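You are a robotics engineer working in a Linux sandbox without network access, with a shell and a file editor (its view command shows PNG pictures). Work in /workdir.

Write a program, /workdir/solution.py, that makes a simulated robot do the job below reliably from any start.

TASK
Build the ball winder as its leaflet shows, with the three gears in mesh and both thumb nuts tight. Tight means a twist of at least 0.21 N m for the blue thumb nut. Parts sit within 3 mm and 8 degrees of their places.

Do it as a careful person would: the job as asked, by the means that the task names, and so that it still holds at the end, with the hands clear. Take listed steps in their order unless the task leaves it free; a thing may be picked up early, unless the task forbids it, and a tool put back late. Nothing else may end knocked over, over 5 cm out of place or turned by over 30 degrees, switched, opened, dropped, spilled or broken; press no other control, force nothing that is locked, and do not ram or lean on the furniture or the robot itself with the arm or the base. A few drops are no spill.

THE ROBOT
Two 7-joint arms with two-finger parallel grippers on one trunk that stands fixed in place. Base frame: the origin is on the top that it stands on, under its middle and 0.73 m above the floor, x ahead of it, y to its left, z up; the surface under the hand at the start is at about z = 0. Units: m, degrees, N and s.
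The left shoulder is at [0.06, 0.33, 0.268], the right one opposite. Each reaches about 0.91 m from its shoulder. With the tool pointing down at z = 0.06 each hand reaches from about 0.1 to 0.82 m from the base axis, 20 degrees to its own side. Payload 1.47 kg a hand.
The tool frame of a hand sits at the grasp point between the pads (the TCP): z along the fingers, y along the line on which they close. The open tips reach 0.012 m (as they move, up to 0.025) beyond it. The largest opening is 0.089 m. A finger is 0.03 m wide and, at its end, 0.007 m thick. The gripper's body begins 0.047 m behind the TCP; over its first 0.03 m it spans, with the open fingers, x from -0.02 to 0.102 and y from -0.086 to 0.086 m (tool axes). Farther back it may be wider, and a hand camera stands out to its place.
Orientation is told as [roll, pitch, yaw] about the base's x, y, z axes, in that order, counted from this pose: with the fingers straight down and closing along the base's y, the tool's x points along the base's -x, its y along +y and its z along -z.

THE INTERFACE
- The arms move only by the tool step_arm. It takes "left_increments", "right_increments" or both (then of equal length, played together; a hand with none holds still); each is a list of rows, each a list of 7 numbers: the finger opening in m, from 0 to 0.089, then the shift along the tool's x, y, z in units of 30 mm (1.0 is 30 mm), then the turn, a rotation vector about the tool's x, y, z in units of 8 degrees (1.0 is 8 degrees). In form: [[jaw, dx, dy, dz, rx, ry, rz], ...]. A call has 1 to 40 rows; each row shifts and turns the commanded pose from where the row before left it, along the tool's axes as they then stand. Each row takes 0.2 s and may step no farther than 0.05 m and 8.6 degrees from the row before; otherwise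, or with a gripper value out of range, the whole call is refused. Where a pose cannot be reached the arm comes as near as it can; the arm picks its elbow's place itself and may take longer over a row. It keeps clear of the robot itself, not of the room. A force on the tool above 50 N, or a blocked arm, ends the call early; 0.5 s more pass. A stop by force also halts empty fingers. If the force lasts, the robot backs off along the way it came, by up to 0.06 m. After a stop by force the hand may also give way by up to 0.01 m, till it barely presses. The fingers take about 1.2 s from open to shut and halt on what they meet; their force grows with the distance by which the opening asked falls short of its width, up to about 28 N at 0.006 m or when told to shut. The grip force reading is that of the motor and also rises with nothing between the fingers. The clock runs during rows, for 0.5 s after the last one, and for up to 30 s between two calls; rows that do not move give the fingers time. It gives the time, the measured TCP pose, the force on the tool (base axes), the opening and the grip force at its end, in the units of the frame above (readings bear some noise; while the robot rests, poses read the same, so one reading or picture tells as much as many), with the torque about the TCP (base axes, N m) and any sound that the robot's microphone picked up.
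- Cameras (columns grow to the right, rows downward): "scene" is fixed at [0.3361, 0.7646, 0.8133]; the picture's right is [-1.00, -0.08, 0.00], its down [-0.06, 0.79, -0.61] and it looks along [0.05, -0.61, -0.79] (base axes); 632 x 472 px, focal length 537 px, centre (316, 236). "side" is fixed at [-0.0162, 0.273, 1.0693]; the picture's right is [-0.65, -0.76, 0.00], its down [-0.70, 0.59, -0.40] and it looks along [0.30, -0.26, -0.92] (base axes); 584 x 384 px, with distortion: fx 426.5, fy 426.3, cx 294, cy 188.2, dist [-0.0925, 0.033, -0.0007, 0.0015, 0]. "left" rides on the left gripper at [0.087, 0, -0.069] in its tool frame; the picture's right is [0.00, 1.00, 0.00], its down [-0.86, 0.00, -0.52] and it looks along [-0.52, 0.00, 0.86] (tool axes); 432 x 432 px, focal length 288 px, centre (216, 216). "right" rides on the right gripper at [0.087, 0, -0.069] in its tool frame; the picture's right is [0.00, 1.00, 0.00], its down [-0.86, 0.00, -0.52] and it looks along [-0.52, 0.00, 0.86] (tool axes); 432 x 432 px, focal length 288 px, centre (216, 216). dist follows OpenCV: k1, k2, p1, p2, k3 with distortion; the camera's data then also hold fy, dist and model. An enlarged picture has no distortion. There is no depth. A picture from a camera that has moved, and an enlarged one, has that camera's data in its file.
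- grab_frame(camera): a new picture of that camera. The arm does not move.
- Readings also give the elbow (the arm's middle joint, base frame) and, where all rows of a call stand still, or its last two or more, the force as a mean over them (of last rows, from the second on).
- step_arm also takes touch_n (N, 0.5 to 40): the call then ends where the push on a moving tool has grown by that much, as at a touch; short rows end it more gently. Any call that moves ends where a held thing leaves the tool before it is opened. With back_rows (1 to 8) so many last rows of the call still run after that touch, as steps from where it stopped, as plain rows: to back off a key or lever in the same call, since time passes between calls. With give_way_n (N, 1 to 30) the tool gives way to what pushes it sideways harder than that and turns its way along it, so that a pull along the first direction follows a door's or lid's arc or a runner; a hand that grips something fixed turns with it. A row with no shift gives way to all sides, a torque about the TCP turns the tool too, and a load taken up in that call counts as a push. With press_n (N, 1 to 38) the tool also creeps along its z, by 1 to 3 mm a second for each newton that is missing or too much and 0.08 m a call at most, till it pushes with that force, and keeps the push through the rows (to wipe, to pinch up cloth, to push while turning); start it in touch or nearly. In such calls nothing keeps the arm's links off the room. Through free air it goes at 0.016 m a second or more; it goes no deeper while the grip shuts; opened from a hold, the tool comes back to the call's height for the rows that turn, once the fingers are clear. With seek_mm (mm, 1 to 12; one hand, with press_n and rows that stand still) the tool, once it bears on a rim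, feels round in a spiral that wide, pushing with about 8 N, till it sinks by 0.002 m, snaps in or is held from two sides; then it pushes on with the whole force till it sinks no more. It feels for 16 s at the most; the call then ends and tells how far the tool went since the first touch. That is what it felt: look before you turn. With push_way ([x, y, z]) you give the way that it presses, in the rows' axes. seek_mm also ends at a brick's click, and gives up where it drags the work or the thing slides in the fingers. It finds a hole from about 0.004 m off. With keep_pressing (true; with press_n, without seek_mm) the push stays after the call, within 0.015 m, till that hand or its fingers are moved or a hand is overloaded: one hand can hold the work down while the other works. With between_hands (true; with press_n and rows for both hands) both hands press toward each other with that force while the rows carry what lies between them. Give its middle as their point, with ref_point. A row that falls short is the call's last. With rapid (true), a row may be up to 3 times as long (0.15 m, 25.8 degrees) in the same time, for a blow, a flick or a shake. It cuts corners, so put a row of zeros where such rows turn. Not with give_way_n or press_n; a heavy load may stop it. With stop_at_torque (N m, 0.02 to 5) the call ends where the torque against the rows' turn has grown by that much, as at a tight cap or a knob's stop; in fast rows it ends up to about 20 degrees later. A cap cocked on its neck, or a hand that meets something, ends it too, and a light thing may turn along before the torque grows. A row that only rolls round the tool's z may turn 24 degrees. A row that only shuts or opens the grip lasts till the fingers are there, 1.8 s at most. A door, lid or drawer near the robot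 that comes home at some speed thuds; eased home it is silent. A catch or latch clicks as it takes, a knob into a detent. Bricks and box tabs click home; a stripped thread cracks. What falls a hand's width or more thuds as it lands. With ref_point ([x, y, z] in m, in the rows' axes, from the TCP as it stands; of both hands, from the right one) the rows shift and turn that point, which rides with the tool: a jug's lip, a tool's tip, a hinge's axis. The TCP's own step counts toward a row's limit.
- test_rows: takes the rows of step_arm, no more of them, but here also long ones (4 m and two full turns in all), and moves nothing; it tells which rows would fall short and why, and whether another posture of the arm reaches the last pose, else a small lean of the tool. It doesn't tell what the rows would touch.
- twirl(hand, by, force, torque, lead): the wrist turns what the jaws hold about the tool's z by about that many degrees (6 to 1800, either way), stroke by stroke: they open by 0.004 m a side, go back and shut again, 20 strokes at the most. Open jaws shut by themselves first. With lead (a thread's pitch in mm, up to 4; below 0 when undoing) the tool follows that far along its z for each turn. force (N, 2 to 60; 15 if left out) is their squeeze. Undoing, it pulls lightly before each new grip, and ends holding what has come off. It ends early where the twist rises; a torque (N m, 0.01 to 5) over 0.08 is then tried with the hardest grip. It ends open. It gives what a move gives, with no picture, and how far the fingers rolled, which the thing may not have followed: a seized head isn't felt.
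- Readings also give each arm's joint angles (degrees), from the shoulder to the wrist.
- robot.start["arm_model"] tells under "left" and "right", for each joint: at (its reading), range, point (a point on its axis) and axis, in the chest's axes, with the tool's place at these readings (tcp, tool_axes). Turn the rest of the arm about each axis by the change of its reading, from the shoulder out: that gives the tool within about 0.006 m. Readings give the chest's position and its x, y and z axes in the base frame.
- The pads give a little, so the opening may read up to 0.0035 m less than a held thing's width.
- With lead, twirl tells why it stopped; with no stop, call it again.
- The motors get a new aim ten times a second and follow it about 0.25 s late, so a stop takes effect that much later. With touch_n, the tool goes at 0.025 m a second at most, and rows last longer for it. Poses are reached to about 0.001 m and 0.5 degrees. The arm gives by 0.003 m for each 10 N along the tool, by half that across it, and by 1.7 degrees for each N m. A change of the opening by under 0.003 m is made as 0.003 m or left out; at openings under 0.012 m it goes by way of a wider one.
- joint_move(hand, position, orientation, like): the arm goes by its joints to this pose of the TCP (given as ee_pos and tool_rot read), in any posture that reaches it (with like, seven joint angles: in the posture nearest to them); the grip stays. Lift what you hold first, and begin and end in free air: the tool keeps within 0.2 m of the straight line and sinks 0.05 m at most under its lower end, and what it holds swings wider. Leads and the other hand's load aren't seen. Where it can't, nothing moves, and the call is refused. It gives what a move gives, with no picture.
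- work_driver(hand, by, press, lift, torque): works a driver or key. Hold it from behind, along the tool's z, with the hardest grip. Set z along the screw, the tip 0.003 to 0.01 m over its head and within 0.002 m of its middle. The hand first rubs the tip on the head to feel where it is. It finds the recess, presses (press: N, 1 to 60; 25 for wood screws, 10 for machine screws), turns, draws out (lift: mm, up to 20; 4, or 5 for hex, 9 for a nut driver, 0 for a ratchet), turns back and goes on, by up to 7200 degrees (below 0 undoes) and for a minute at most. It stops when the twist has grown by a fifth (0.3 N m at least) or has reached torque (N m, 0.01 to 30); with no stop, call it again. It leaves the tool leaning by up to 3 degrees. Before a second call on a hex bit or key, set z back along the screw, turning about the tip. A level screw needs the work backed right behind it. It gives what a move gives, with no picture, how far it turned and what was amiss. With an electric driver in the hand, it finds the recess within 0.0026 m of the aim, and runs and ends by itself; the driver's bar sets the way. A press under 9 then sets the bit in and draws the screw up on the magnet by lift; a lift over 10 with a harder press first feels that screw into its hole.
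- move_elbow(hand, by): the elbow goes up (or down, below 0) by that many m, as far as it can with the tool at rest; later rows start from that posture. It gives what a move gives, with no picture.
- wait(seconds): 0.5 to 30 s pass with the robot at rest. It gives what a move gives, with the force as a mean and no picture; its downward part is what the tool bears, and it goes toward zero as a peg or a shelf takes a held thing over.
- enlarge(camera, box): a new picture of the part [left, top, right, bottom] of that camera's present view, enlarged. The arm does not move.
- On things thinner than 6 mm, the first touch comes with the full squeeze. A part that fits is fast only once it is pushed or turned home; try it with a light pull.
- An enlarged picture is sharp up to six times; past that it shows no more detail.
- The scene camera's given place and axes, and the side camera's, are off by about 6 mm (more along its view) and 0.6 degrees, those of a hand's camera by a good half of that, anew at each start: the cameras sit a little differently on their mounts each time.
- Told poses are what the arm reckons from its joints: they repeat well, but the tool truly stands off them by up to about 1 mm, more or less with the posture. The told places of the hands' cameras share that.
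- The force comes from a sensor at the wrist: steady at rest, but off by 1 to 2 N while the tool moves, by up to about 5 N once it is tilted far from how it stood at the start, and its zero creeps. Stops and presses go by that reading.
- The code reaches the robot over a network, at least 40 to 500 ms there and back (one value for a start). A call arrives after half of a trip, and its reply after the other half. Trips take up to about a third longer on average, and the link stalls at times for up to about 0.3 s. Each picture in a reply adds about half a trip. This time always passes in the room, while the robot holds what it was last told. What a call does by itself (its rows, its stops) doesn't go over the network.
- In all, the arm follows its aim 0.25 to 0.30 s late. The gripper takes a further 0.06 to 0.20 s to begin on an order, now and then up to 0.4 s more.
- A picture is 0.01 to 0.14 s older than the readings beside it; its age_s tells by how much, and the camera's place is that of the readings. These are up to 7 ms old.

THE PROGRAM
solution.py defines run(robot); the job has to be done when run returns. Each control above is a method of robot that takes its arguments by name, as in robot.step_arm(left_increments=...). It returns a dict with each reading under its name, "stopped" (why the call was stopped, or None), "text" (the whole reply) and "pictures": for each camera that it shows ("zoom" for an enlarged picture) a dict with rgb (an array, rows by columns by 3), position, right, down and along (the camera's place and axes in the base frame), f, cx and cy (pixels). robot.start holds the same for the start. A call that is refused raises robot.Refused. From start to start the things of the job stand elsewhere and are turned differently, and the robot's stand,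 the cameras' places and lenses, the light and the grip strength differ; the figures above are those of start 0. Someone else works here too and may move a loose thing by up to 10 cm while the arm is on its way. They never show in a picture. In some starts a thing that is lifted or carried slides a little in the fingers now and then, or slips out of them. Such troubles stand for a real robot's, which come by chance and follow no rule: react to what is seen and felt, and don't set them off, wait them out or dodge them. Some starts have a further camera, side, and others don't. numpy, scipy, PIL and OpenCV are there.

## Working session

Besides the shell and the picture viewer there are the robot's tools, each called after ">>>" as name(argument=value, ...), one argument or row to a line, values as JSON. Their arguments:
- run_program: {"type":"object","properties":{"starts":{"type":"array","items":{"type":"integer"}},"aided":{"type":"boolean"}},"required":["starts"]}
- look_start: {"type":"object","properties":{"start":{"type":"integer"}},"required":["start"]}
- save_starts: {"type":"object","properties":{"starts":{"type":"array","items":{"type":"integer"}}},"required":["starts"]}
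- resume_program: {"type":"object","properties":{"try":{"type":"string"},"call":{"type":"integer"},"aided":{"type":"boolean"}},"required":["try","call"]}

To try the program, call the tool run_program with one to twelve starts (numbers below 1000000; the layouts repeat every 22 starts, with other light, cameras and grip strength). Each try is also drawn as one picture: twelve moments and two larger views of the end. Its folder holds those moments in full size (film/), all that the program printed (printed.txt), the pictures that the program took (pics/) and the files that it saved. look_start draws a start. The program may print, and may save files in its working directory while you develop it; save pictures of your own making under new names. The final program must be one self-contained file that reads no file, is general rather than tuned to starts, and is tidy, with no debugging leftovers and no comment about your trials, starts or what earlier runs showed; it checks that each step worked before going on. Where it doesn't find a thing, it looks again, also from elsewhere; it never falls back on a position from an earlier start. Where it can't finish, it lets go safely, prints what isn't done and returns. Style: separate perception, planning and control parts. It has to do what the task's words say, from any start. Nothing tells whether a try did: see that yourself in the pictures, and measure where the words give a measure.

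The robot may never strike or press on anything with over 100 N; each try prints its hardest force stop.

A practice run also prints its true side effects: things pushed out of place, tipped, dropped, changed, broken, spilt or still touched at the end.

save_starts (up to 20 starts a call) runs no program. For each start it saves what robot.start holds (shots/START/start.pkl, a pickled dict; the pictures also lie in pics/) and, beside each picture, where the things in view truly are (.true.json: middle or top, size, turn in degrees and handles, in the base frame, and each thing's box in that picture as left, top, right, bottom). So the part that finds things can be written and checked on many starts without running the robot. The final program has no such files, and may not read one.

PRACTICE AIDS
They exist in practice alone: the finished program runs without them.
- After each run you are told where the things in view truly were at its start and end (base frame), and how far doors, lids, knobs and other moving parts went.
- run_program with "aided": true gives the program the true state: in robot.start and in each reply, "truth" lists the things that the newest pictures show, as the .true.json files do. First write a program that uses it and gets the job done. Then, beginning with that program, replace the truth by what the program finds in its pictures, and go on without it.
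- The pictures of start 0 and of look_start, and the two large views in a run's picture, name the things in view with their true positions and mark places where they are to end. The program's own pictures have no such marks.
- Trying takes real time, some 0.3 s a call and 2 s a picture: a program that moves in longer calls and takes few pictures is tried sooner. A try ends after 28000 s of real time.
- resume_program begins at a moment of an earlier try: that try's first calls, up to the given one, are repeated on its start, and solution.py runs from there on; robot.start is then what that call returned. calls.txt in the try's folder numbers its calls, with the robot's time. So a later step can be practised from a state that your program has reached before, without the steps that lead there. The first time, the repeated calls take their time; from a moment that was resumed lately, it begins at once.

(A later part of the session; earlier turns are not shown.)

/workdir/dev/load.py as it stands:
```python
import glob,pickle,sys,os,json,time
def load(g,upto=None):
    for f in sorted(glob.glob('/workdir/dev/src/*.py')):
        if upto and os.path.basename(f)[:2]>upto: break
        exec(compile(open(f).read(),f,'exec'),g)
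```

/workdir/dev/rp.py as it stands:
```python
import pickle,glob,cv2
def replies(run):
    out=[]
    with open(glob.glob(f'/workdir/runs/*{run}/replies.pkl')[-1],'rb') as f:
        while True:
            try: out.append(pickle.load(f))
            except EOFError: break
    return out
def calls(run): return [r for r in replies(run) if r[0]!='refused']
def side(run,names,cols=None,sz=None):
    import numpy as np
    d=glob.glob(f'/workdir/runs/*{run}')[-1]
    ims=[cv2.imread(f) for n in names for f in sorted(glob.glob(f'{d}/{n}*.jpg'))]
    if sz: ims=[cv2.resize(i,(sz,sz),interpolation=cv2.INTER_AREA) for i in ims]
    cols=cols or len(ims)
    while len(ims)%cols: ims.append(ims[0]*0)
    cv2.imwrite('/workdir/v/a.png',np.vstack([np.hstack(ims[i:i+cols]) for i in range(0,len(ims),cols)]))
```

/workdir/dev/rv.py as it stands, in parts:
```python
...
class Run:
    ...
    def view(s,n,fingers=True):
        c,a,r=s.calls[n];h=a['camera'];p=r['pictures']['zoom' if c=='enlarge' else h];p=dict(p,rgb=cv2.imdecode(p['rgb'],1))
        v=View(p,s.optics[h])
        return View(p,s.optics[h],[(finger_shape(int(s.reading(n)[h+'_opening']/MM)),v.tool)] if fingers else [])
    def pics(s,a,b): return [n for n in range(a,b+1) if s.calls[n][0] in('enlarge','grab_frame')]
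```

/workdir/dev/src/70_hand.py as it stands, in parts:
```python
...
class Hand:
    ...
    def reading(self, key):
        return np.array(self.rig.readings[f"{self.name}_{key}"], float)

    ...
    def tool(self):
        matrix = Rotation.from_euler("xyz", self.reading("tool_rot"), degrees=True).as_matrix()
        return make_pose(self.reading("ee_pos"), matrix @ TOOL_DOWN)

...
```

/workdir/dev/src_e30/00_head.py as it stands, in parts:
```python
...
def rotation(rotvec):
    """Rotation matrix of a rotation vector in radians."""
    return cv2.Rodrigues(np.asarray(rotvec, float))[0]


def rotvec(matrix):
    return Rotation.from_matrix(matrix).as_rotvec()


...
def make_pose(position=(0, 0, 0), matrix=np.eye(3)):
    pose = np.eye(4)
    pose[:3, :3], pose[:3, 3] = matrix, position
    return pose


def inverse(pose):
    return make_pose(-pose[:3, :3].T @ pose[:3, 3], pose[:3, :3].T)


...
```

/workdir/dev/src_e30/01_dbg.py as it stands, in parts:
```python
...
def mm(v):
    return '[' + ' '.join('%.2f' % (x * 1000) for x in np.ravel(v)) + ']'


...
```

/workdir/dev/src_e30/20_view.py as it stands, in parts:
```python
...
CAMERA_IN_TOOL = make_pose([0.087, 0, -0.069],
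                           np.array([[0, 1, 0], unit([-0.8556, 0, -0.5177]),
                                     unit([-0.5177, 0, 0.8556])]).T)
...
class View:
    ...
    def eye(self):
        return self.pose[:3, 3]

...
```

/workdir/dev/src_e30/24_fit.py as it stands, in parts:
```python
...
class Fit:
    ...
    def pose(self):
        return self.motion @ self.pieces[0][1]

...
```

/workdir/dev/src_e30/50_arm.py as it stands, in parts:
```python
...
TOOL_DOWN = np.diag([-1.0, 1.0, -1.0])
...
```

View /tmp/m.png

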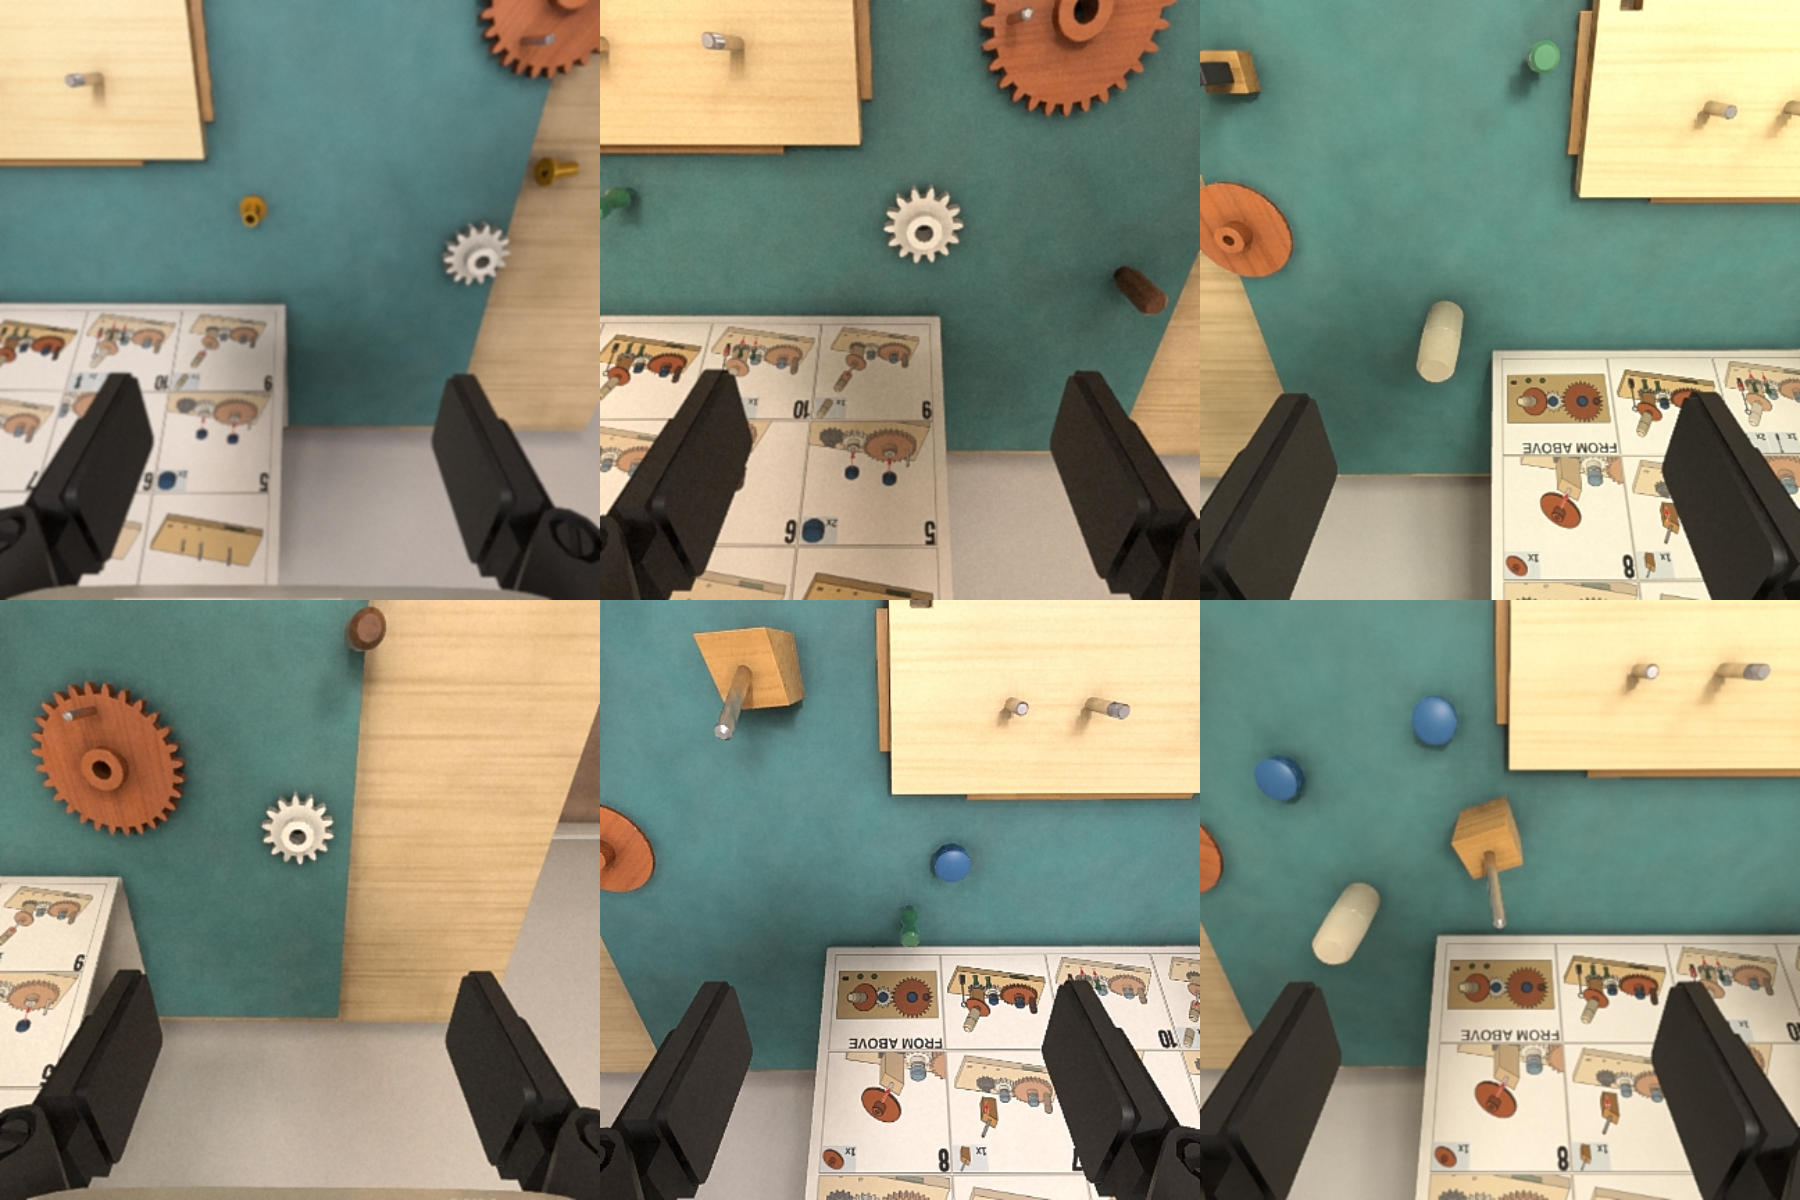

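```bash
cd /workdir/dev; cat > t_told.py <<'EOF'
from rv import *
import json
for d in sorted(glob.glob('/workdir/runs/03[016]_*')):
    R=Run(d.split('/')[-1]); out=[]
    for h in('left','right'):
        ps=[n for n in R.pics(1,100) if R.calls[n][1]['camera']==h]
        for n in (ps[0],ps[-1]):
            v=R.view(n); r=R.reading(n)
            out.append(mm((v.tool[:3,3]-np.array(r[h+'_ee_pos']))@v.pose[:3,:3]))
    print(d.split('/')[-1],*out)
EOF
python3 t_told.py; grep -n "CAMERA_IN_TOOL\|\.tool\b" src/*.py | grep -v "hand.tool\|self.tool" | cut -c1-170; cat src/70_hand.py
```

```text
030_start11 [0.65 0.74 -0.84] [0.34 0.66 -0.50] [0.56 0.78 -0.29] [0.19 1.11 -0.49]
030_start12 [-0.47 0.99 -0.63] [-0.51 1.22 -0.55] [-0.79 0.69 -0.39] [-0.76 0.74 -0.55]
030_start15 [-0.38 -0.05 -0.39] [-0.18 -0.02 -0.60] [0.17 -0.13 -0.45] [-0.14 -0.27 -0.23]
030_start16 [0.03 -0.15 -0.56] [0.19 0.05 -0.65] [0.19 -0.06 -0.42] [0.15 -0.10 -0.01]
030_start21 [0.04 1.09 -0.74] [0.23 1.10 -0.67] [0.11 1.08 -0.35] [0.12 1.01 -0.33]
030_start4 [-0.81 0.02 -0.69] [-0.80 0.17 -0.71] [-0.63 -0.33 -0.27] [-0.32 -0.13 -0.24]
030_start5 [-0.58 -0.00 -0.69] [-0.46 0.06 -0.55] [-0.40 -0.04 -0.21] [-0.51 -0.03 -0.37]
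030_start7 [-0.48 -0.08 -0.62] [-0.36 0.22 -0.70] [-0.43 -0.35 0.50] [-0.32 -0.02 -0.15]
031_start18 [-0.37 0.58 -0.68] [-0.40 0.52 -0.37] [-0.36 0.38 -0.31] [-0.28 0.35 -0.40]
031_start4 [-0.45 -0.01 -0.55] [-0.91 0.15 -0.76] [-0.23 -0.15 -0.22] [-0.63 -0.39 -0.31]
031_start44 [-0.74 0.44 -0.56] [-0.85 0.63 -0.58] [-0.67 0.26 -0.40] [-0.80 -0.06 -0.33]
031_start45 [-0.49 0.43 -0.76] [-0.39 0.12 -0.78] [-0.15 0.16 -0.34] [-0.25 -0.07 -0.36]
031_start50 [0.01 0.77 -0.77] [-0.07 1.06 -0.48] [-0.38 0.97 -0.24] [-0.40 0.47 -0.24]
031_start56 [0.03 -0.36 -0.59] [-0.17 -0.08 -0.74] [0.08 0.11 -0.03] [0.23 -0.26 -0.50]
036_start202 [-0.70 0.83 -0.27] [-0.43 0.76 -0.03] [-0.77 0.24 -0.22] [-0.57 0.45 -0.43]
036_start203 [0.40 0.02 -0.58] [0.45 0.04 -0.57] [0.47 0.26 -0.43] [0.40 0.23 -0.19]
036_start204 [0.24 -0.25 -0.54] [-0.53 -0.00 -1.00] [0.44 -0.27 -0.45] [0.10 -0.02 -0.45]
036_start206 [0.65 0.11 -0.58] [0.56 0.65 -0.65] [0.47 0.54 0.03] [0.69 0.65 -0.37]
036_start208 [-0.48 0.90 3.88] [-0.65 0.95 4.25] [-0.99 0.45 -0.20] [-0.76 0.35 -0.33]
036_start209 [-0.87 0.30 -0.59] [-0.93 0.49 -0.49] [-0.48 -0.06 -0.32] [-0.65 0.44 -0.39]
036_start212 [0.59 0.09 -0.33] [0.40 0.09 -0.49] [0.45 0.34 -0.22] [0.61 -0.04 -0.34]
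036_start214 [0.53 0.95 -0.67] [0.44 1.06 -0.56] [0.43 0.79 -0.42] [0.03 0.93 -0.34]
src/20_view.py:7:CAMERA_IN_TOOL = make_pose([0.087, 0, -0.069],
src/20_view.py:90:        return self.told @ inverse(CAMERA_IN_TOOL)
src/30_find.py:182:    pads, guess = view.tool @ make_pose(depth * EZ), view.tool @ in_hand
src/56_grips.py:156:        sight = apply(tool, np.linspace(CAMERA_IN_TOOL[:3, 3], 0, 8))
src/56_grips.py:158:        glance = max(0, angle_between(tool[:3, :3] @ CAMERA_IN_TOOL[:3, 2], -EZ) - 35) * (not self.taking)
src/56_grips.py:445:    camera = make_pose(matrix=matrix) @ CAMERA_IN_TOOL
src/56_grips.py:458:                eye = (tool @ CAMERA_IN_TOOL)[:3, 3]
src/72_look.py:139:    note('in hand', kind.name, 'NOT SEEN' if pose is None else 'support %.2f ' % edge_support(kind.shape, pose, [view], hand.bench.screens()) + fmt(inv
src/72_look.py:142:        load.in_hand = inverse(view.tool) @ pose


# =============================================================================
# CONTROL
# =============================================================================

OPEN, SHUT = 0.089, 0.0
ROW_SECONDS = 0.2
FIXTURES = [(Shape([lathe((0, 66), (14, 66), count=16), lathe((0, 52), (270, 52), count=16)], spacing=0.05),
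             make_pose([0.06, side * 0.33, 0])) for side in (1, -1)]
FIXTURES.append((Shape([box(*CENTRE_POLE)], spacing=0.2), np.eye(4)))


class Trouble(Exception):
    """A step did not go as planned."""


class Impasse(Exception):
    """The job cannot go on."""


class Refusal(Trouble):
    """The robot would not carry out a call."""


class Dropped(Trouble):
    """A part left the fingers."""


@dataclass
class Load:
    """A part between the fingers, with its pose in the tool's frame."""
    part: Part
    in_hand: np.ndarray
    width: float


class Rig:
    """The robot with its latest readings, and the bench that it works at."""

    def __init__(self, robot):
        self.robot, self.readings = robot, dict(robot.start)
        self.bench = Bench()
        trace('start', {}, robot.start); CALLS[0] = 0  #DBG
        self.hands = {name: Hand(self, name) for name in HANDS}

    def call(self, control, **arguments):
        try:
            reply = getattr(self.robot, control)(**arguments)
        except self.robot.Refused as refusal:
            trace('refused', arguments, dict(text=str(refusal))); CALLS[0] -= 1; note('REFUSED', control, refusal)  #DBG
            raise Refusal(f"{control} refused: {refusal}") from refusal
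        if "left_ee_pos" in reply:
            self.readings = reply
        trace(control, arguments, reply)  #DBG
        return reply


class Hand:
    """One arm with its gripper and camera."""

    def __init__(self, rig, name):
        self.rig, self.name, self.bench = rig, name, rig.bench
        start = rig.robot.start
        self.arm = Arm(start["arm_model"][name], np.array(start["chest position"]))
        self.side = np.sign(self.arm.shoulder[1])
        self.optics = Optics()
        self.jaw, self.load = OPEN, None
        self.barred = []                            # tool poses at which something went wrong
        self.aim, self.steady = self.tool, True     # the commanded pose, and whether the arm has come to rest

    def reading(self, key):
        return np.array(self.rig.readings[f"{self.name}_{key}"], float)

    @property
    def other(self):
        return next(hand for hand in self.rig.hands.values() if hand is not self)

    @property
    def tool(self):
        matrix = Rotation.from_euler("xyz", self.reading("tool_rot"), degrees=True).as_matrix()
        return make_pose(self.reading("ee_pos"), matrix @ TOOL_DOWN)

    @property
    def joints(self):
        return self.reading("joint angles")

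    @property
    def opening(self):
        return float(self.reading("opening"))

    @property
    def force(self):
        return self.reading("contact_force")

    @property
    def held(self):
        """The pose of the part between the fingers."""
        return self.tool @ self.load.in_hand

    @property
    def cloud(self):
        load = self.load
        return loaded_cloud(load.part.kind, load.in_hand, load.width) if load else jaw_cloud(self.opening)

    def parking(self):
        """The posture in which this arm waits, out of the other's way."""
        tool = make_pose([0.3, 0.38 * self.side, 0.38], tool_down(0, 10))
        return self.airspace().postures(tool)[0][0]

    def space(self, *without, leeway=0.0):
        """Where this hand may work once the other arm is parked."""
        return Space(self.arm, self.bench.blocks(*without), self.other.arm, self.other.parking, self.barred, leeway)

    def visit(self, seat):
        """A way to bring the load to a seat, if need be with less room than was planned, or None."""
        load = self.load
        sites = (seat.site(self.space(leeway=leeway), load.part.kind) for leeway in (0, 1.5 * MM))
        return next(filter(None, (site.visit(inverse(centred(load.in_hand)), load.width) for site in sites)), None)

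    def airspace(self):
        """Where this hand may travel: above all that could stand on the bench."""
        level = SAFE_LEVEL - (25 if self.bench.parts else 8) * MM
        blanket = slab((-1000, 1000), (-1000, 1000), (-200, level / MM))
        return Space(self.arm, self.bench.blocks() + [blanket], self.other.arm, self.other.joints)

    @contextlib.contextmanager
    def venture(self, tool):
        """If the way to this pose leads into trouble, later plans shun it."""
        self.barred.append(tool)
        yield
        self.barred.pop()

    # ---- moves

    def move(self, control, aim, **arguments):
        """Call a control that moves this hand toward an aim.  Returns why it was stopped, if it was."""
        reply = self.rig.call(control, **arguments)
        stopped, self.steady = reply["stopped"], False
        self.aim = self.tool if stopped or aim is None or "out of reach" in reply["text"] else aim
        if self.load and self.jaw == SHUT and self.opening < max(self.load.width - 6 * MM, MM):
            load, self.load = self.load, None
            self.bench.lose(load.part, apply(self.tool, [0, 0, 0.02]))
            self.set_jaw(load.width + JAW_PLAY)     # they may have shut on a thinner piece of it
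            raise Dropped(f"the {load.part.kind.name} slipped from the fingers")
        return stopped

    def step(self, poses, **options):
        """One row of step_arm to each of the poses."""
        rows = []
        for before, after in zip([self.aim, *poses], poses):
            change = inverse(before) @ after
            rows.append([float(v) for v in (self.jaw, *change[:3, 3] / 0.03, *np.degrees(rotvec(change[:3, :3])) / 8)])
        return self.move("step_arm", poses[-1], **{f"{self.name}_increments": rows}, **options)

    def line_to(self, goal, speed, turn_speed=30.0):
        """A pose for each row of a straight move, at these speeds per second."""
        shift, spin = (goal - self.aim)[:3, 3], rotvec(goal[:3, :3] @ self.aim[:3, :3].T)
        seconds = max(np.linalg.norm(shift) / speed, np.degrees(np.linalg.norm(spin)) / turn_speed)
        count = int(np.clip(np.ceil(seconds / ROW_SECONDS), 1, 40))
        return [make_pose(self.aim[:3, 3] + share * shift, rotation(share * spin) @ self.aim[:3, :3])
                for share in np.arange(1, count + 1) / count]

    def miss(self, goal):
        """How far the tool is from a pose, counting a turn by what it does 3 cm away."""
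        change = inverse(self.tool) @ goal
        return float(np.linalg.norm(change[:3, 3]) + 0.03 * np.linalg.norm(rotvec(change[:3, :3])))

    def glide(self, goal, speed=0.1, within=1.8 * MM):
        """Go straight to a pose through free air."""
        for _ in range(2):
            stopped = self.step(self.line_to(goal, speed))
            if stopped:
                raise Trouble(f"the {self.name} hand was stopped: {stopped}")
            if self.miss(goal) > within:
                self.come_to_rest()
            if self.miss(goal) <= within:
                return
            note('MISS', mm((self.tool - goal)[:3, 3]))  #DBG
            self.aim = self.tool
        if self.miss(goal) > within + 2 * MM:
            raise Trouble(f"the {self.name} hand falls short of its goal")

    def feel(self, direction, steps, touch):
        """Go along a direction, a row for each step, till the push grows by touch newtons."""
        start, direction = self.aim, unit(direction)
        stopped = self.step([shifted(start, way * direction) for way in np.cumsum(steps)], touch_n=touch)
        if stopped and "row's line" in stopped:
            self.aim = shifted(start, direction * ((self.tool - start)[:3, 3] @ direction))
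        return stopped

    def press(self, direction, force, **options):
        """Push along a direction with so many newtons, and ease off again."""
        way = (self.aim[:3, :3].T @ direction).tolist()
        self.step([self.aim] * 5, press_n=force, push_way=way, **options)
        note('   pressed', fmt(self.tool), self.force, self.rig.readings['stopped'])  #DBG
        self.hop(self.joints, self.tool)
        note('   eased', fmt(self.tool), self.force, self.rig.readings['stopped'])  #DBG

    def set_jaw(self, opening):
        self.jaw = min(opening, OPEN)
        self.step([self.aim])

    def hop(self, joints, tool=None):
        tool = self.arm.tools(joints)[0] if tool is None else tool
        angles = Rotation.from_matrix(tool[:3, :3] @ TOOL_DOWN).as_euler("xyz", degrees=True)
        return self.move("joint_move", tool, hand=self.name, position=tool[:3, 3].tolist(),
                         orientation=angles.tolist(), like=joints.tolist())

    def sweep(self, goal, most=60.0):
        """Go to a posture along a straight line of the joints, in hops of so many degrees at most."""
        start = self.joints
        count = int(np.abs(goal - start).max() / most) + 1
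        for share in np.arange(1, count + 1) / count:
            try:
                stopped = self.hop(start + share * (goal - start))
            except Refusal:
                if most < 20:
                    raise
                return self.sweep(goal, most / 2)
            if stopped:
                self.hop(start + (share - 1 / count) * (goal - start))
                raise Trouble(f"the {self.name} arm was stopped: {stopped}")
            if np.abs(self.joints - start - share * (goal - start)).max() > 10: note('POSTURE', np.round(start + share * (goal - start)), np.round(self.joints))  #DBG

    def rise(self):
        """Go straight up to travelling height."""
        high = aloft(self.space(), self.aim, self.cloud)
        if self.miss(high) > 5 * MM:
            self.glide(high, within=10 * MM)

    def step_aside(self):
        """Go a little way sideways, to where there is most room overhead, if the way there is clear."""
        space, cloud = self.space(), self.cloud
        goals = [shifted(self.aim, turn(EZ, angle) @ EX * 0.03) for angle in range(0, 360, 45)]
        goals = [goal for goal in goals if space.things.clearance(cloud, between([self.aim, goal])[1:]) > 2 * MM]
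        if goals:
            self.glide(max(goals, key=lambda goal: space.obstacles.clearance(
                cloud, between([goal, shifted(goal, 0.1 * EZ)]), 0.06)), within=10 * MM)

    def travel(self, posture):
        if np.abs(posture - self.joints).max() > 1:
            path = self.airspace().route(self.joints, posture, self.cloud)
            if path is None:
                raise Trouble(f"no way for the {self.name} arm")
            for waypoint in path:
                self.sweep(waypoint)

    def park(self):
        if np.abs(self.parking - self.joints).max() > 8:
            self.travel(self.parking)

    # ---- pictures

    def screens(self):
        """The robot's own pieces that may stand before this hand's camera."""
        screens = [(finger_shape(int(self.opening / MM)), self.tool)] + FIXTURES
        for hand, links in ((self, BALL_LINKS < 5), (self.other, BALL_LINKS < 7)):
            screens += [(ball_shape(int(radius / MM)), make_pose(centre))
                        for centre, radius in zip(hand.arm.balls(hand.joints)[0, links], BALL_RADII[links])]
        return screens

    def come_to_rest(self):
        if not self.steady:
            self.rig.call("wait", seconds=0.6)
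            self.steady = True

    def picture(self):
        self.come_to_rest()
        reply = self.rig.call("grab_frame", camera=self.name)
        return View(reply["pictures"][self.name], self.optics, self.screens())

    def close_up(self, points, margin=8 * MM):
        """An enlarged picture that takes in these points and a margin round them."""
        self.come_to_rest()
        local = apply(inverse(self.tool @ CAMERA_IN_TOOL @ self.optics.mount_error), points)
        pixels = 216 + 288 * local[:, :2] / np.maximum(local[:, 2:], 0.01)
        low, high = np.clip(pixels.min(0), 0, 432), np.clip(pixels.max(0), 0, 432)
        side = int(max((high - low).max() + 2 * 288 * margin / max(local[:, 2].mean(), 0.01), 72))
        if side > 380:
            return self.picture()
        left, top = (int(v) for v in np.clip((low + high - side) / 2, 0, 432 - side))
        reply = self.rig.call("enlarge", camera=self.name, box=[left, top, left + side, top + side])
        return View(reply["pictures"]["zoom"], self.optics, self.screens())
```

```bash
cd /workdir/dev; cat > t_told.py <<'EOF'
from rv import *
import json
for d in sorted(glob.glob('/workdir/runs/036_*'))+sorted(glob.glob('/workdir/runs/030_*'))[:3]:
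    R=Run(d.split('/')[-1])
    for h in('left','right'):
        A=[];B=[];rot=[];has=0
        for n in R.pics(1,len(R.calls)-1):
            c,a,r=R.calls[n]
            if a['camera']!=h: continue
            has+='left_ee_pos' in r
            p=r['pictures']['zoom' if c=='enlarge' else h]
            axes=np.array([p['right'],p['down'],p['along']],float).T
            told=make_pose(p['position'],Rotation.from_matrix(axes).as_matrix())
            q=R.reading(n)
            tool=make_pose(q[h+'_ee_pos'],Rotation.from_euler('xyz',q[h+'_tool_rot'],degrees=True).as_matrix()@TOOL_DOWN)
            cam=tool@CAMERA_IN_TOOL
            A.append(np.hstack([np.eye(3),cam[:3,:3]]));B.append(told[:3,3]-cam[:3,3]);rot.append(np.degrees(rotvec(cam[:3,:3].T@told[:3,:3])))
        A=np.vstack(A);B=np.concatenate(B);x=np.linalg.lstsq(A,B,rcond=None)[0];res=(B-A@x).reshape(-1,3)
        print(d.split('/')[-1],h,len(res),has,'base',mm(x[:3]),'cam',mm(x[3:]),'res',mm(res.std(0)),'rot',np.mean(rot,0),np.std(rot,0))
print(p['position'],p['right'],q[h+'_ee_pos'],q[h+'_tool_rot'])
EOF
python3 t_told.py
```

```text
036_start202 left 103 0 base [0.35 -0.55 0.52] cam [0.02 0.42 -0.12] res [0.16 0.15 0.17] rot [ 0.03  0.02 -0.04] [0.04 0.03 0.03]
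036_start202 right 102 0 base [0.05 -0.57 0.12] cam [-0.00 0.45 -0.14] res [0.16 0.16 0.16] rot [ 0.04  0.03 -0.04] [0.04 0.04 0.03]
036_start203 left 149 0 base [-0.44 0.28 0.44] cam [-0.02 0.44 -0.11] res [0.16 0.18 0.17] rot [ 0.05  0.01 -0.01] [0.04 0.04 0.04]
036_start203 right 42 0 base [-0.23 0.43 -0.00] cam [-0.00 0.47 -0.22] res [0.13 0.12 0.15] rot [ 0.03  0.02 -0.01] [0.04 0.04 0.03]
036_start204 left 55 0 base [-0.73 -0.21 0.57] cam [-0.03 0.47 -0.14] res [0.12 0.18 0.13] rot [ 0.05  0.02 -0.04] [0.03 0.04 0.03]
036_start204 right 127 0 base [-0.67 0.14 0.17] cam [0.02 0.47 -0.17] res [0.14 0.17 0.17] rot [ 0.04  0.02 -0.04] [0.04 0.03 0.03]
036_start206 left 73 0 base [0.05 0.65 0.59] cam [-0.01 0.37 -0.02] res [0.14 0.16 0.14] rot [ 0.05  0.03 -0.06] [0.03 0.03 0.03]
036_start206 right 104 0 base [0.29 0.52 0.01] cam [0.02 0.48 -0.23] res [0.16 0.16 0.16] rot [ 0.04  0.03 -0.06] [0.03 0.04 0.03]
036_start208 left 224 0 base [0.49 -0.62 0.58] cam [-0.01 0.45 4.51] res [0.16 0.16 0.15] rot [ 0.03 -0.02  0.02] [0.04 0.03 0.03]
036_start208 right 59 0 base [0.16 -0.73 0.33] cam [0.01 0.40 0.04] res [0.13 0.13 0.16] rot [ 0.04 -0.02  0.04] [0.03 0.03 0.03]
036_start209 left 129 0 base [-0.26 -0.60 0.47] cam [-0.01 0.49 -0.14] res [0.15 0.16 0.14] rot [ 0.03 -0.02  0.04] [0.08 0.07 0.05]
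036_start209 right 93 0 base [-0.49 -0.37 0.15] cam [-0.02 0.48 -0.15] res [0.15 0.16 0.17] rot [ 0.02 -0.04  0.03] [0.08 0.06 0.04]
036_start212 left 74 0 base [-0.30 0.42 0.51] cam [-0.04 0.37 -0.05] res [0.16 0.15 0.17] rot [ 0.03 -0.01  0.06] [0.05 0.05 0.04]
036_start212 right 98 0 base [-0.10 0.48 0.07] cam [-0.01 0.46 -0.19] res [0.15 0.16 0.16] rot [0.04 0.01 0.05] [0.05 0.04 0.04]
036_start214 left 95 0 base [0.21 0.64 0.58] cam [0.02 0.46 -0.11] res [0.15 0.15 0.15] rot [ 0.02 -0.06  0.08] [0.04 0.05 0.04]
036_start214 right 89 0 base [0.53 0.44 0.28] cam [-0.01 0.40 -0.06] res [0.17 0.15 0.17] rot [ 0.02 -0.05  0.09] [0.06 0.05 0.04]
030_start11 left 121 0 base [0.48 0.56 0.61] cam [-0.02 0.46 -0.15] res [0.17 0.15 0.16] rot [ 0.04 -0.01  0.01] [0.03 0.03 0.03]
030_start11 right 82 0 base [0.66 0.26 0.22] cam [-0.00 0.41 -0.11] res [0.14 0.15 0.15] rot [ 0.05 -0.01  0.01] [0.03 0.03 0.03]
030_start12 left 101 0 base [0.54 -0.45 0.58] cam [0.00 0.43 -0.10] res [0.16 0.14 0.18] rot [ 0.03 -0.01 -0.02] [0.05 0.04 0.03]
030_start12 right 85 0 base [0.26 -0.59 0.30] cam [0.04 0.42 -0.04] res [0.17 0.15 0.14] rot [ 0.03  0.01 -0.01] [0.05 0.06 0.04]
030_start15 left 133 0 base [-0.51 -0.33 0.37] cam [0.05 0.50 -0.20] res [0.15 0.17 0.16] rot [ 0.05  0.03 -0.06] [0.04 0.04 0.04]
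030_start15 right 106 0 base [-0.52 -0.02 0.13] cam [0.00 0.44 -0.14] res [0.16 0.18 0.16] rot [ 0.04  0.03 -0.07] [0.05 0.04 0.04]
[ 0.3  -0.11  0.3 ] [1.   0.   0.01] [0.2978, -0.126, 0.1888] [0.5, 45.4, -89.7]
```

```bash
cd /workdir/dev; cat > t_told2.py <<'EOF'
from rv import *
def rd(q,h): return make_pose(q[h+'_ee_pos'],Rotation.from_euler('xyz',q[h+'_tool_rot'],degrees=True).as_matrix()@TOOL_DOWN)
for d in sorted(glob.glob('/workdir/runs/036_*')):
    R=Run(d.split('/')[-1])
    for h in('left','right'):
        aim=None;how=None;out={'joint':[],'step':[],'stop':[]}
        for n,(c,a,r) in enumerate(R.calls):
            if c=='joint_move' and a['hand']==h:
                aim=make_pose(a['position'],Rotation.from_euler('xyz',a['orientation'],degrees=True).as_matrix()@TOOL_DOWN);how='joint'
                if r['stopped']: aim=None
            elif c=='step_arm' and h+'_increments' in a and aim is not None:
                if r['stopped'] or 'press_n' in a or 'out of reach' in r['text']:
                    aim=rd(r,h);how='stop';continue
                for row in a[h+'_increments']:
                    aim=aim@make_pose(np.array(row[1:4])*0.03,rotation(np.radians(np.array(row[4:])*8)))
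                how='step' if how!='stop' else 'stop'
            elif c=='twirl' and a['hand']==h: aim=None
            elif c in('enlarge','grab_frame') and a['camera']==h and aim is not None:
                p=r['pictures']['zoom' if c=='enlarge' else h]
                axes=np.array([p['right'],p['down'],p['along']],float).T
                told=make_pose(p['position'],Rotation.from_matrix(axes).as_matrix())
                t=told@make_pose([0,-0.00045,0.00012-0.0046*(d.endswith('208') and h=='left')])@inverse(CAMERA_IN_TOOL)
                out[how].append(np.r_[(rd(R.reading(n),h)-aim)[:3,3],(t-aim)[:3,3]])
        for k,v in out.items():
            if v: v=np.array(v);print(d.split('/')[-1],h,k,len(v),'reading-aim',mm(np.median(v,0)[:3]),'cam-aim',mm(np.median(v,0)[3:]),'sd',mm(v.std(0)[3:]))
EOF
python3 t_told2.py
```

```text
036_start202 left joint 35 reading-aim [-0.01 -0.11 0.00] cam-aim [0.39 -0.68 0.38] sd [0.34 0.22 0.21]
036_start202 left step 67 reading-aim [-0.01 -0.12 0.04] cam-aim [0.39 -0.62 0.55] sd [0.35 0.34 0.32]
036_start202 right joint 19 reading-aim [-0.02 -0.01 0.03] cam-aim [0.05 -0.65 0.10] sd [0.31 0.16 0.24]
036_start202 right step 77 reading-aim [-0.02 -0.03 0.11] cam-aim [0.04 -0.63 0.17] sd [0.29 0.30 0.53]
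036_start202 right stop 5 reading-aim [0.04 0.00 0.00] cam-aim [0.19 -0.57 -0.01] sd [0.15 0.36 0.05]
036_start203 left joint 23 reading-aim [-0.05 0.15 0.01] cam-aim [-0.60 0.44 0.31] sd [0.32 0.38 0.27]
036_start203 left step 118 reading-aim [0.10 0.01 0.02] cam-aim [-0.35 0.32 0.43] sd [0.33 0.31 0.49]
036_start203 left stop 7 reading-aim [0.00 0.00 0.00] cam-aim [-0.36 0.44 0.29] sd [0.31 0.41 0.24]
036_start203 right joint 15 reading-aim [0.05 0.19 0.00] cam-aim [-0.35 0.57 0.02] sd [0.19 0.30 0.21]
036_start203 right step 26 reading-aim [0.06 0.01 0.16] cam-aim [-0.22 0.43 0.10] sd [0.33 0.22 0.29]
036_start204 left joint 16 reading-aim [-0.05 0.12 0.02] cam-aim [-0.79 -0.16 0.40] sd [0.25 0.41 0.23]
036_start204 left step 33 reading-aim [-0.07 -0.01 0.24] cam-aim [-0.77 -0.28 0.68] sd [0.27 0.24 0.35]
036_start204 left stop 5 reading-aim [0.10 0.00 0.00] cam-aim [-0.57 -0.09 0.64] sd [0.67 0.38 0.09]
036_start204 right joint 22 reading-aim [0.08 0.00 -0.07] cam-aim [-0.45 0.16 0.21] sd [0.21 0.18 0.25]
036_start204 right step 99 reading-aim [-0.04 -0.00 0.02] cam-aim [-0.67 0.08 0.21] sd [0.28 0.23 0.44]
036_start204 right stop 5 reading-aim [0.00 0.00 0.00] cam-aim [-0.50 0.11 0.26] sd [0.27 0.18 0.34]
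036_start206 left joint 16 reading-aim [0.06 -0.07 0.01] cam-aim [-0.09 0.80 0.41] sd [0.23 0.43 0.16]
036_start206 left step 55 reading-aim [0.20 -0.16 0.21] cam-aim [0.27 0.46 0.63] sd [0.30 0.37 0.46]
036_start206 left stop 1 reading-aim [0.00 0.00 0.00] cam-aim [-0.13 0.59 0.36] sd [0.00 0.00 0.00]
036_start206 right joint 22 reading-aim [0.01 0.02 0.00] cam-aim [0.18 0.66 0.04] sd [0.27 0.22 0.29]
036_start206 right step 77 reading-aim [0.05 -0.04 0.15] cam-aim [0.30 0.55 0.13] sd [0.27 0.36 0.37]
036_start206 right stop 4 reading-aim [-0.18 -0.24 0.00] cam-aim [0.06 0.38 0.10] sd [0.16 0.23 0.11]
036_start208 left joint 65 reading-aim [0.00 0.00 0.00] cam-aim [0.48 -0.62 0.54] sd [0.23 0.31 0.27]
036_start208 left step 159 reading-aim [-0.09 0.04 0.05] cam-aim [0.36 -0.56 0.57] sd [0.29 0.37 0.35]
036_start208 right joint 21 reading-aim [-0.01 0.05 -0.03] cam-aim [0.03 -0.65 0.04] sd [0.29 0.25 0.26]
036_start208 right step 32 reading-aim [-0.10 0.10 0.05] cam-aim [0.08 -0.66 0.17] sd [0.25 0.41 0.34]
036_start208 right stop 6 reading-aim [0.00 -0.05 0.00] cam-aim [-0.04 -0.78 0.19] sd [0.30 0.45 0.34]
036_start209 left joint 34 reading-aim [0.02 0.09 -0.11] cam-aim [-0.14 -0.62 0.30] sd [0.27 0.31 0.32]
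036_start209 left step 92 reading-aim [0.01 0.14 0.18] cam-aim [-0.22 -0.51 0.63] sd [0.27 0.42 0.46]
036_start209 left stop 2 reading-aim [0.01 -0.44 -0.15] cam-aim [-0.08 -1.11 0.31] sd [0.03 0.23 0.21]
036_start209 right joint 20 reading-aim [0.02 -0.03 -0.06] cam-aim [-0.26 -0.49 0.12] sd [0.28 0.37 0.24]
036_start209 right step 69 reading-aim [0.17 -0.04 -0.00] cam-aim [-0.30 -0.51 0.17] sd [0.29 0.30 0.54]
036_start209 right stop 3 reading-aim [-0.09 -0.10 0.00] cam-aim [-0.64 -0.45 0.10] sd [0.05 0.08 0.19]
036_start212 left joint 15 reading-aim [0.02 -0.06 0.14] cam-aim [-0.43 0.29 0.49] sd [0.23 0.19 0.36]
036_start212 left step 55 reading-aim [-0.04 -0.14 -0.07] cam-aim [-0.32 0.29 0.32] sd [0.30 0.29 0.47]
036_start212 left stop 3 reading-aim [0.00 0.00 0.00] cam-aim [-0.55 0.83 0.23] sd [0.22 0.25 0.18]
036_start212 right joint 19 reading-aim [0.05 0.09 0.00] cam-aim [0.05 0.54 0.14] sd [0.18 0.14 0.23]
036_start212 right step 70 reading-aim [-0.11 -0.13 0.04] cam-aim [-0.17 0.47 0.11] sd [0.27 0.30 0.43]
036_start212 right stop 8 reading-aim [0.00 0.00 0.00] cam-aim [-0.24 0.63 0.00] sd [0.17 0.18 0.24]
036_start214 left joint 23 reading-aim [-0.00 0.14 -0.00] cam-aim [0.24 0.67 0.56] sd [0.26 0.41 0.20]
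036_start214 left step 72 reading-aim [-0.09 0.17 -0.06] cam-aim [0.18 0.71 0.54] sd [0.39 0.33 0.49]
036_start214 right joint 19 reading-aim [0.00 -0.03 0.10] cam-aim [0.50 0.25 0.18] sd [0.21 0.27 0.26]
036_start214 right step 62 reading-aim [-0.11 0.11 -0.02] cam-aim [0.52 0.52 0.18] sd [0.33 0.33 0.40]
036_start214 right stop 6 reading-aim [0.00 0.10 -0.04] cam-aim [0.29 0.70 0.05] sd [0.37 0.25 0.13]
```

```bash
cd /workdir/dev; cp -r src src_e30b; grep -n "mount_error\|\.told\|View(\|Optics(" src/*.py *.py | cut -c1-190 | grep -v "^t_\|^e[0-9]" ; cat src/01_dbg.py | head -80; cat sim.py
```

```text
src/01_dbg.py:52:    pickle.dump({n: (h.optics.mount_error, h.optics.gains, h.optics.base) for n, h in rig.hands.items()}, open('optics.pkl', 'wb'))
src/20_view.py:45:    mount_error: np.ndarray = field(default_factory=lambda: np.eye(4))
src/20_view.py:69:        self.told = make_pose(picture["position"], Rotation.from_matrix(axes).as_matrix())
src/20_view.py:70:        self.pose = self.told @ optics.mount_error
src/20_view.py:76:        return View(self.picture, self.optics, self.screens)
src/20_view.py:90:        return self.told @ inverse(CAMERA_IN_TOOL)
src/30_find.py:274:            optics.mount_error, optics.base = optics.mount_error @ fit.mount_change, fit.pose
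src/70_hand.py:67:        self.optics = Optics()
src/70_hand.py:272:        return View(reply["pictures"][self.name], self.optics, self.screens())
src/70_hand.py:277:        local = apply(inverse(self.tool @ CAMERA_IN_TOOL @ self.optics.mount_error), points)
src/70_hand.py:285:        return View(reply["pictures"]["zoom"], self.optics, self.screens())
src/72_look.py:44:            note('calibrated', hand.name, fmt(optics.base), fmt(optics.mount_error)); keep_optics(hand.rig)  #DBG
ba.py:11:            v.pose=twisted(v.told@s.mount[h],s.wob[g],v.tool[:3,3])
rv.py:15:            for h,(m,g,b) in pickle.load(open(s.dir+'/optics.pkl','rb')).items(): s.optics[h]=Optics(m,g,b)
rv.py:19:                h=l.split()[2];a,b=re.findall(r'\([^)]*\) tilt \S+ yaw \S+',l);s.optics[h]=Optics(parse(b),np.ones(3),parse(a))
rv.py:25:        v=View(p,s.optics[h])
rv.py:26:        return View(p,s.optics[h],[(finger_shape(int(s.reading(n)[h+'_opening']/MM)),v.tool)] if fingers else [])
t1.py:6:v=[View(l[2]) for l in log if l[0]=='base']
t10.py:16:    O={h:Optics(cal[n,h][0],base=cal[n,h][1]) for h in HANDS}
t10.py:17:    for h in HANDS: O[h].balance_on_mat([View(l['pic'],O[h],scr(l)) for l in log if l['hand']==h and l['name'] in('first','base')])
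t10.py:21:            V.append(View(l['pic'],O[l['hand']],robot_screens(arms,l)));V[-1].name=l['name']
t13.py:11:        V=[View(l['pic'],cal[n,l['hand']][0],robot_screens(arms,l)) for l in log if l['name'] in ('survey','first','base') and l['hand']==h]
t18.py:6:        t=time.time();O=Optics()
t18.py:8:        V=[View(l['pic'],O,scr(l)) for l in L]
t2.py:10:    if name in('base','holes'): B.add('base',View(pic),h,g,fingers_occ(tool,op))
t4.py:16:        v=View(pic,mount[h])
t5.py:14:    if name in('base','holes'): B.add('base',View(pic),h,g,fingers_occ(tool,op))
t6.py:12:        V=[View(l['pic'],screens=scr(l)) for l in L]
t65.py:8:    allv=[View(v.picture,v.optics,v.screens+FIXTURES) for v in allv]
t7.py:9:        l['v']=v=View(l['pic'],cal[n,l['hand']][0],scr(l))
t9.py:15:    if name=='base': B.add('c',View(pic),h,g,fingers_occ(tool,op)+[(BASE_SHAPE,bp)])
t9.py:16:    if 'head' in name or (name=='survey' and h=='right'): B.add(0,View(pic),h,g);B.add(1,View(pic),h,g)
t9.py:17:    if 'guide' in name: B.add('g',View(pic),h,g)
x_c2.py:38:        pic=dict(rgb=v.rgb,f=v.f,cx=v.centre[0]+.5,cy=v.centre[1]+.5,position=v.told[:3,3],right=v.told[:3,0],down=v.told[:3,1],along=v.told[:3,2])
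x_c3.py:37:        pic=dict(png=cv2.imencode('.png',v.rgb)[1],f=v.f,cx=v.centre[0]+.5,cy=v.centre[1]+.5,position=v.told[:3,3],right=v.told[:3,0],down=v.told[:3,1],along=v.told[:3,2])
x_collect.py:38:        pic=dict(rgb=v.rgb,f=v.f,cx=v.centre[0]+.5,cy=v.centre[1]+.5,position=v.told[:3,3],right=v.told[:3,0],down=v.told[:3,1],along=v.told[:3,2])


LOG = []
CALLS = [0]
VERBOSE = [0]
SHOTS = []


def fmt(pose):
    z = pose[:3, 2]
    return '(%.2f %.2f %.2f) tilt %.2f@%.0f yaw %.1f' % (*(pose[:3, 3] * 1000), angle_between(z, EZ), heading(z), heading(pose[:3, 0]))


def mm(v):
    return '[' + ' '.join('%.2f' % (x * 1000) for x in np.ravel(v)) + ']'


def note(*words):
    with open('notes.txt', 'a') as f:
        print('#%d' % CALLS[0], *words, file=f)


def trace(control, arguments, reply):
    CALLS[0] += 1
    import pickle
    with open('replies.pkl', 'ab') as f:
        pickle.dump((control, arguments, dict(reply, text=reply['text'][-600:], pictures={k: dict(p, rgb=cv2.imencode('.png', p['rgb'])[1]) for k, p in reply.get('pictures', {}).items()})), f)
    if control in ('grab_frame', 'enlarge') or 'left_ee_pos' not in reply:
        return
    h = arguments.get('hand') or ('left' if 'left_increments' in arguments else 'right' if 'right_increments' in arguments else VERBOSE[0] or 'left')
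    VERBOSE[0] = h
    with open('trace.txt', 'a') as f:
        opts = {k: v for k, v in arguments.items() if 'increments' not in k and k not in ('like', 'position', 'orientation', 'hand')}
        print('#%d' % CALLS[0], '%.1f' % reply['t'], control, h, len(arguments.get(h + '_increments', [])), opts, mm(reply[h + '_ee_pos']), reply[h + '_tool_rot'], 'F', reply[h + '_contact_force'],
              'M', reply[h + '_moment'], 'jaw', reply[h + '_opening'], reply[h + '_grip_force'], reply['stopped'], reply.get('sound') or '', file=f)
        if control == 'twirl' or 'seek_mm' in arguments or 'press_n' in arguments or 'heard' in reply['text'] or 'sound' in reply['text']:
            print('   TEXT', ' | '.join(l for l in reply['text'].split('\n') if not l.startswith(('left_', 'right_', 'chest', 't:'))), file=f)


def show(view, items, label, screens=()):
    im = cv2.resize(view.rgb[..., ::-1], None, fx=1.5, fy=1.5, interpolation=cv2.INTER_CUBIC).copy()
    for shape, pose in items:
        e = expected_edges(view, shape, pose, screens_before(view, shape, pose, screens))
        for p, o in zip(e.pixels, e.outline):
            cv2.circle(im, tuple((((p + 0.5) * 1.5 - 0.5) * 16).round().astype(int).tolist()), 12, (255, 0, 255) if o else (255, 80, 0), -1, cv2.LINE_AA, 4)
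    cv2.putText(im, '#%d %s' % (CALLS[0], label), (3, 18), 0, 0.6, (0, 255, 255), 1)
    cv2.imwrite('o%04d_%s.jpg' % (CALLS[0], label.split()[0]), im)


def keep_optics(rig):
    import pickle
    pickle.dump({n: (h.optics.mount_error, h.optics.gains, h.optics.base) for n, h in rig.hands.items()}, open('optics.pkl', 'wb'))
# a Job with the state of a recorded run at some step, for offline planning
from load import *; load(globals()); exec(open('/workdir/dev/dbg.py').read())
import rp,re,rv
np.set_printoptions(precision=2,suppress=True,linewidth=170)
KN={k.name:k for k in KINDS}
def trace(*a): pass
def note(*a): print('   ',*a)
def job_at(run,title=None,call=None):
    R=rv.Run(run)
    class Rob: start=R.calls[0][2]
    job=Job(Rob());b=job.bench;b.base=R.optics['right'].base
    for h in HANDS: job.hands[h].optics=R.optics[h]
    steps={s.title:s for s in STEPS};cur=None;last=None
    for l in R.notes:
        n=int(l.split()[0][1:])
        if call and n>call: break
        m=re.match(r'#\d+ stock (.*?) ([\d.]+) (\(.*)',l)
        if m and float(m[2])>0.3: b.parts.append(Part(KN[m[1]],rv.parse(m[3])))
        m=re.match(r'#\d+ (?:remeasure|study) ([a-z ]*?) \d .*-> (\(.*)',l)
        if m and 'UNSURE' not in l:
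            p=rv.parse(m[2]);c=b.of_kind(KN[m[1]],'loose')
            if c: last=min(c,key=lambda q:distance(q.pose[:3,3],p[:3,3]));last.pose=p
        m=re.match(r'#\d+ ===== (.*)',l)
        if m:
            if cur: last.pose=cur.seat(b).poses[0];last.state='fitted'
            cur=steps[m[1]]
            if m[1]==title: break
    job.rig.readings=R.reading(n)
    for h in job.hands.values(): h.aim=h.tool
    return job,cur
```

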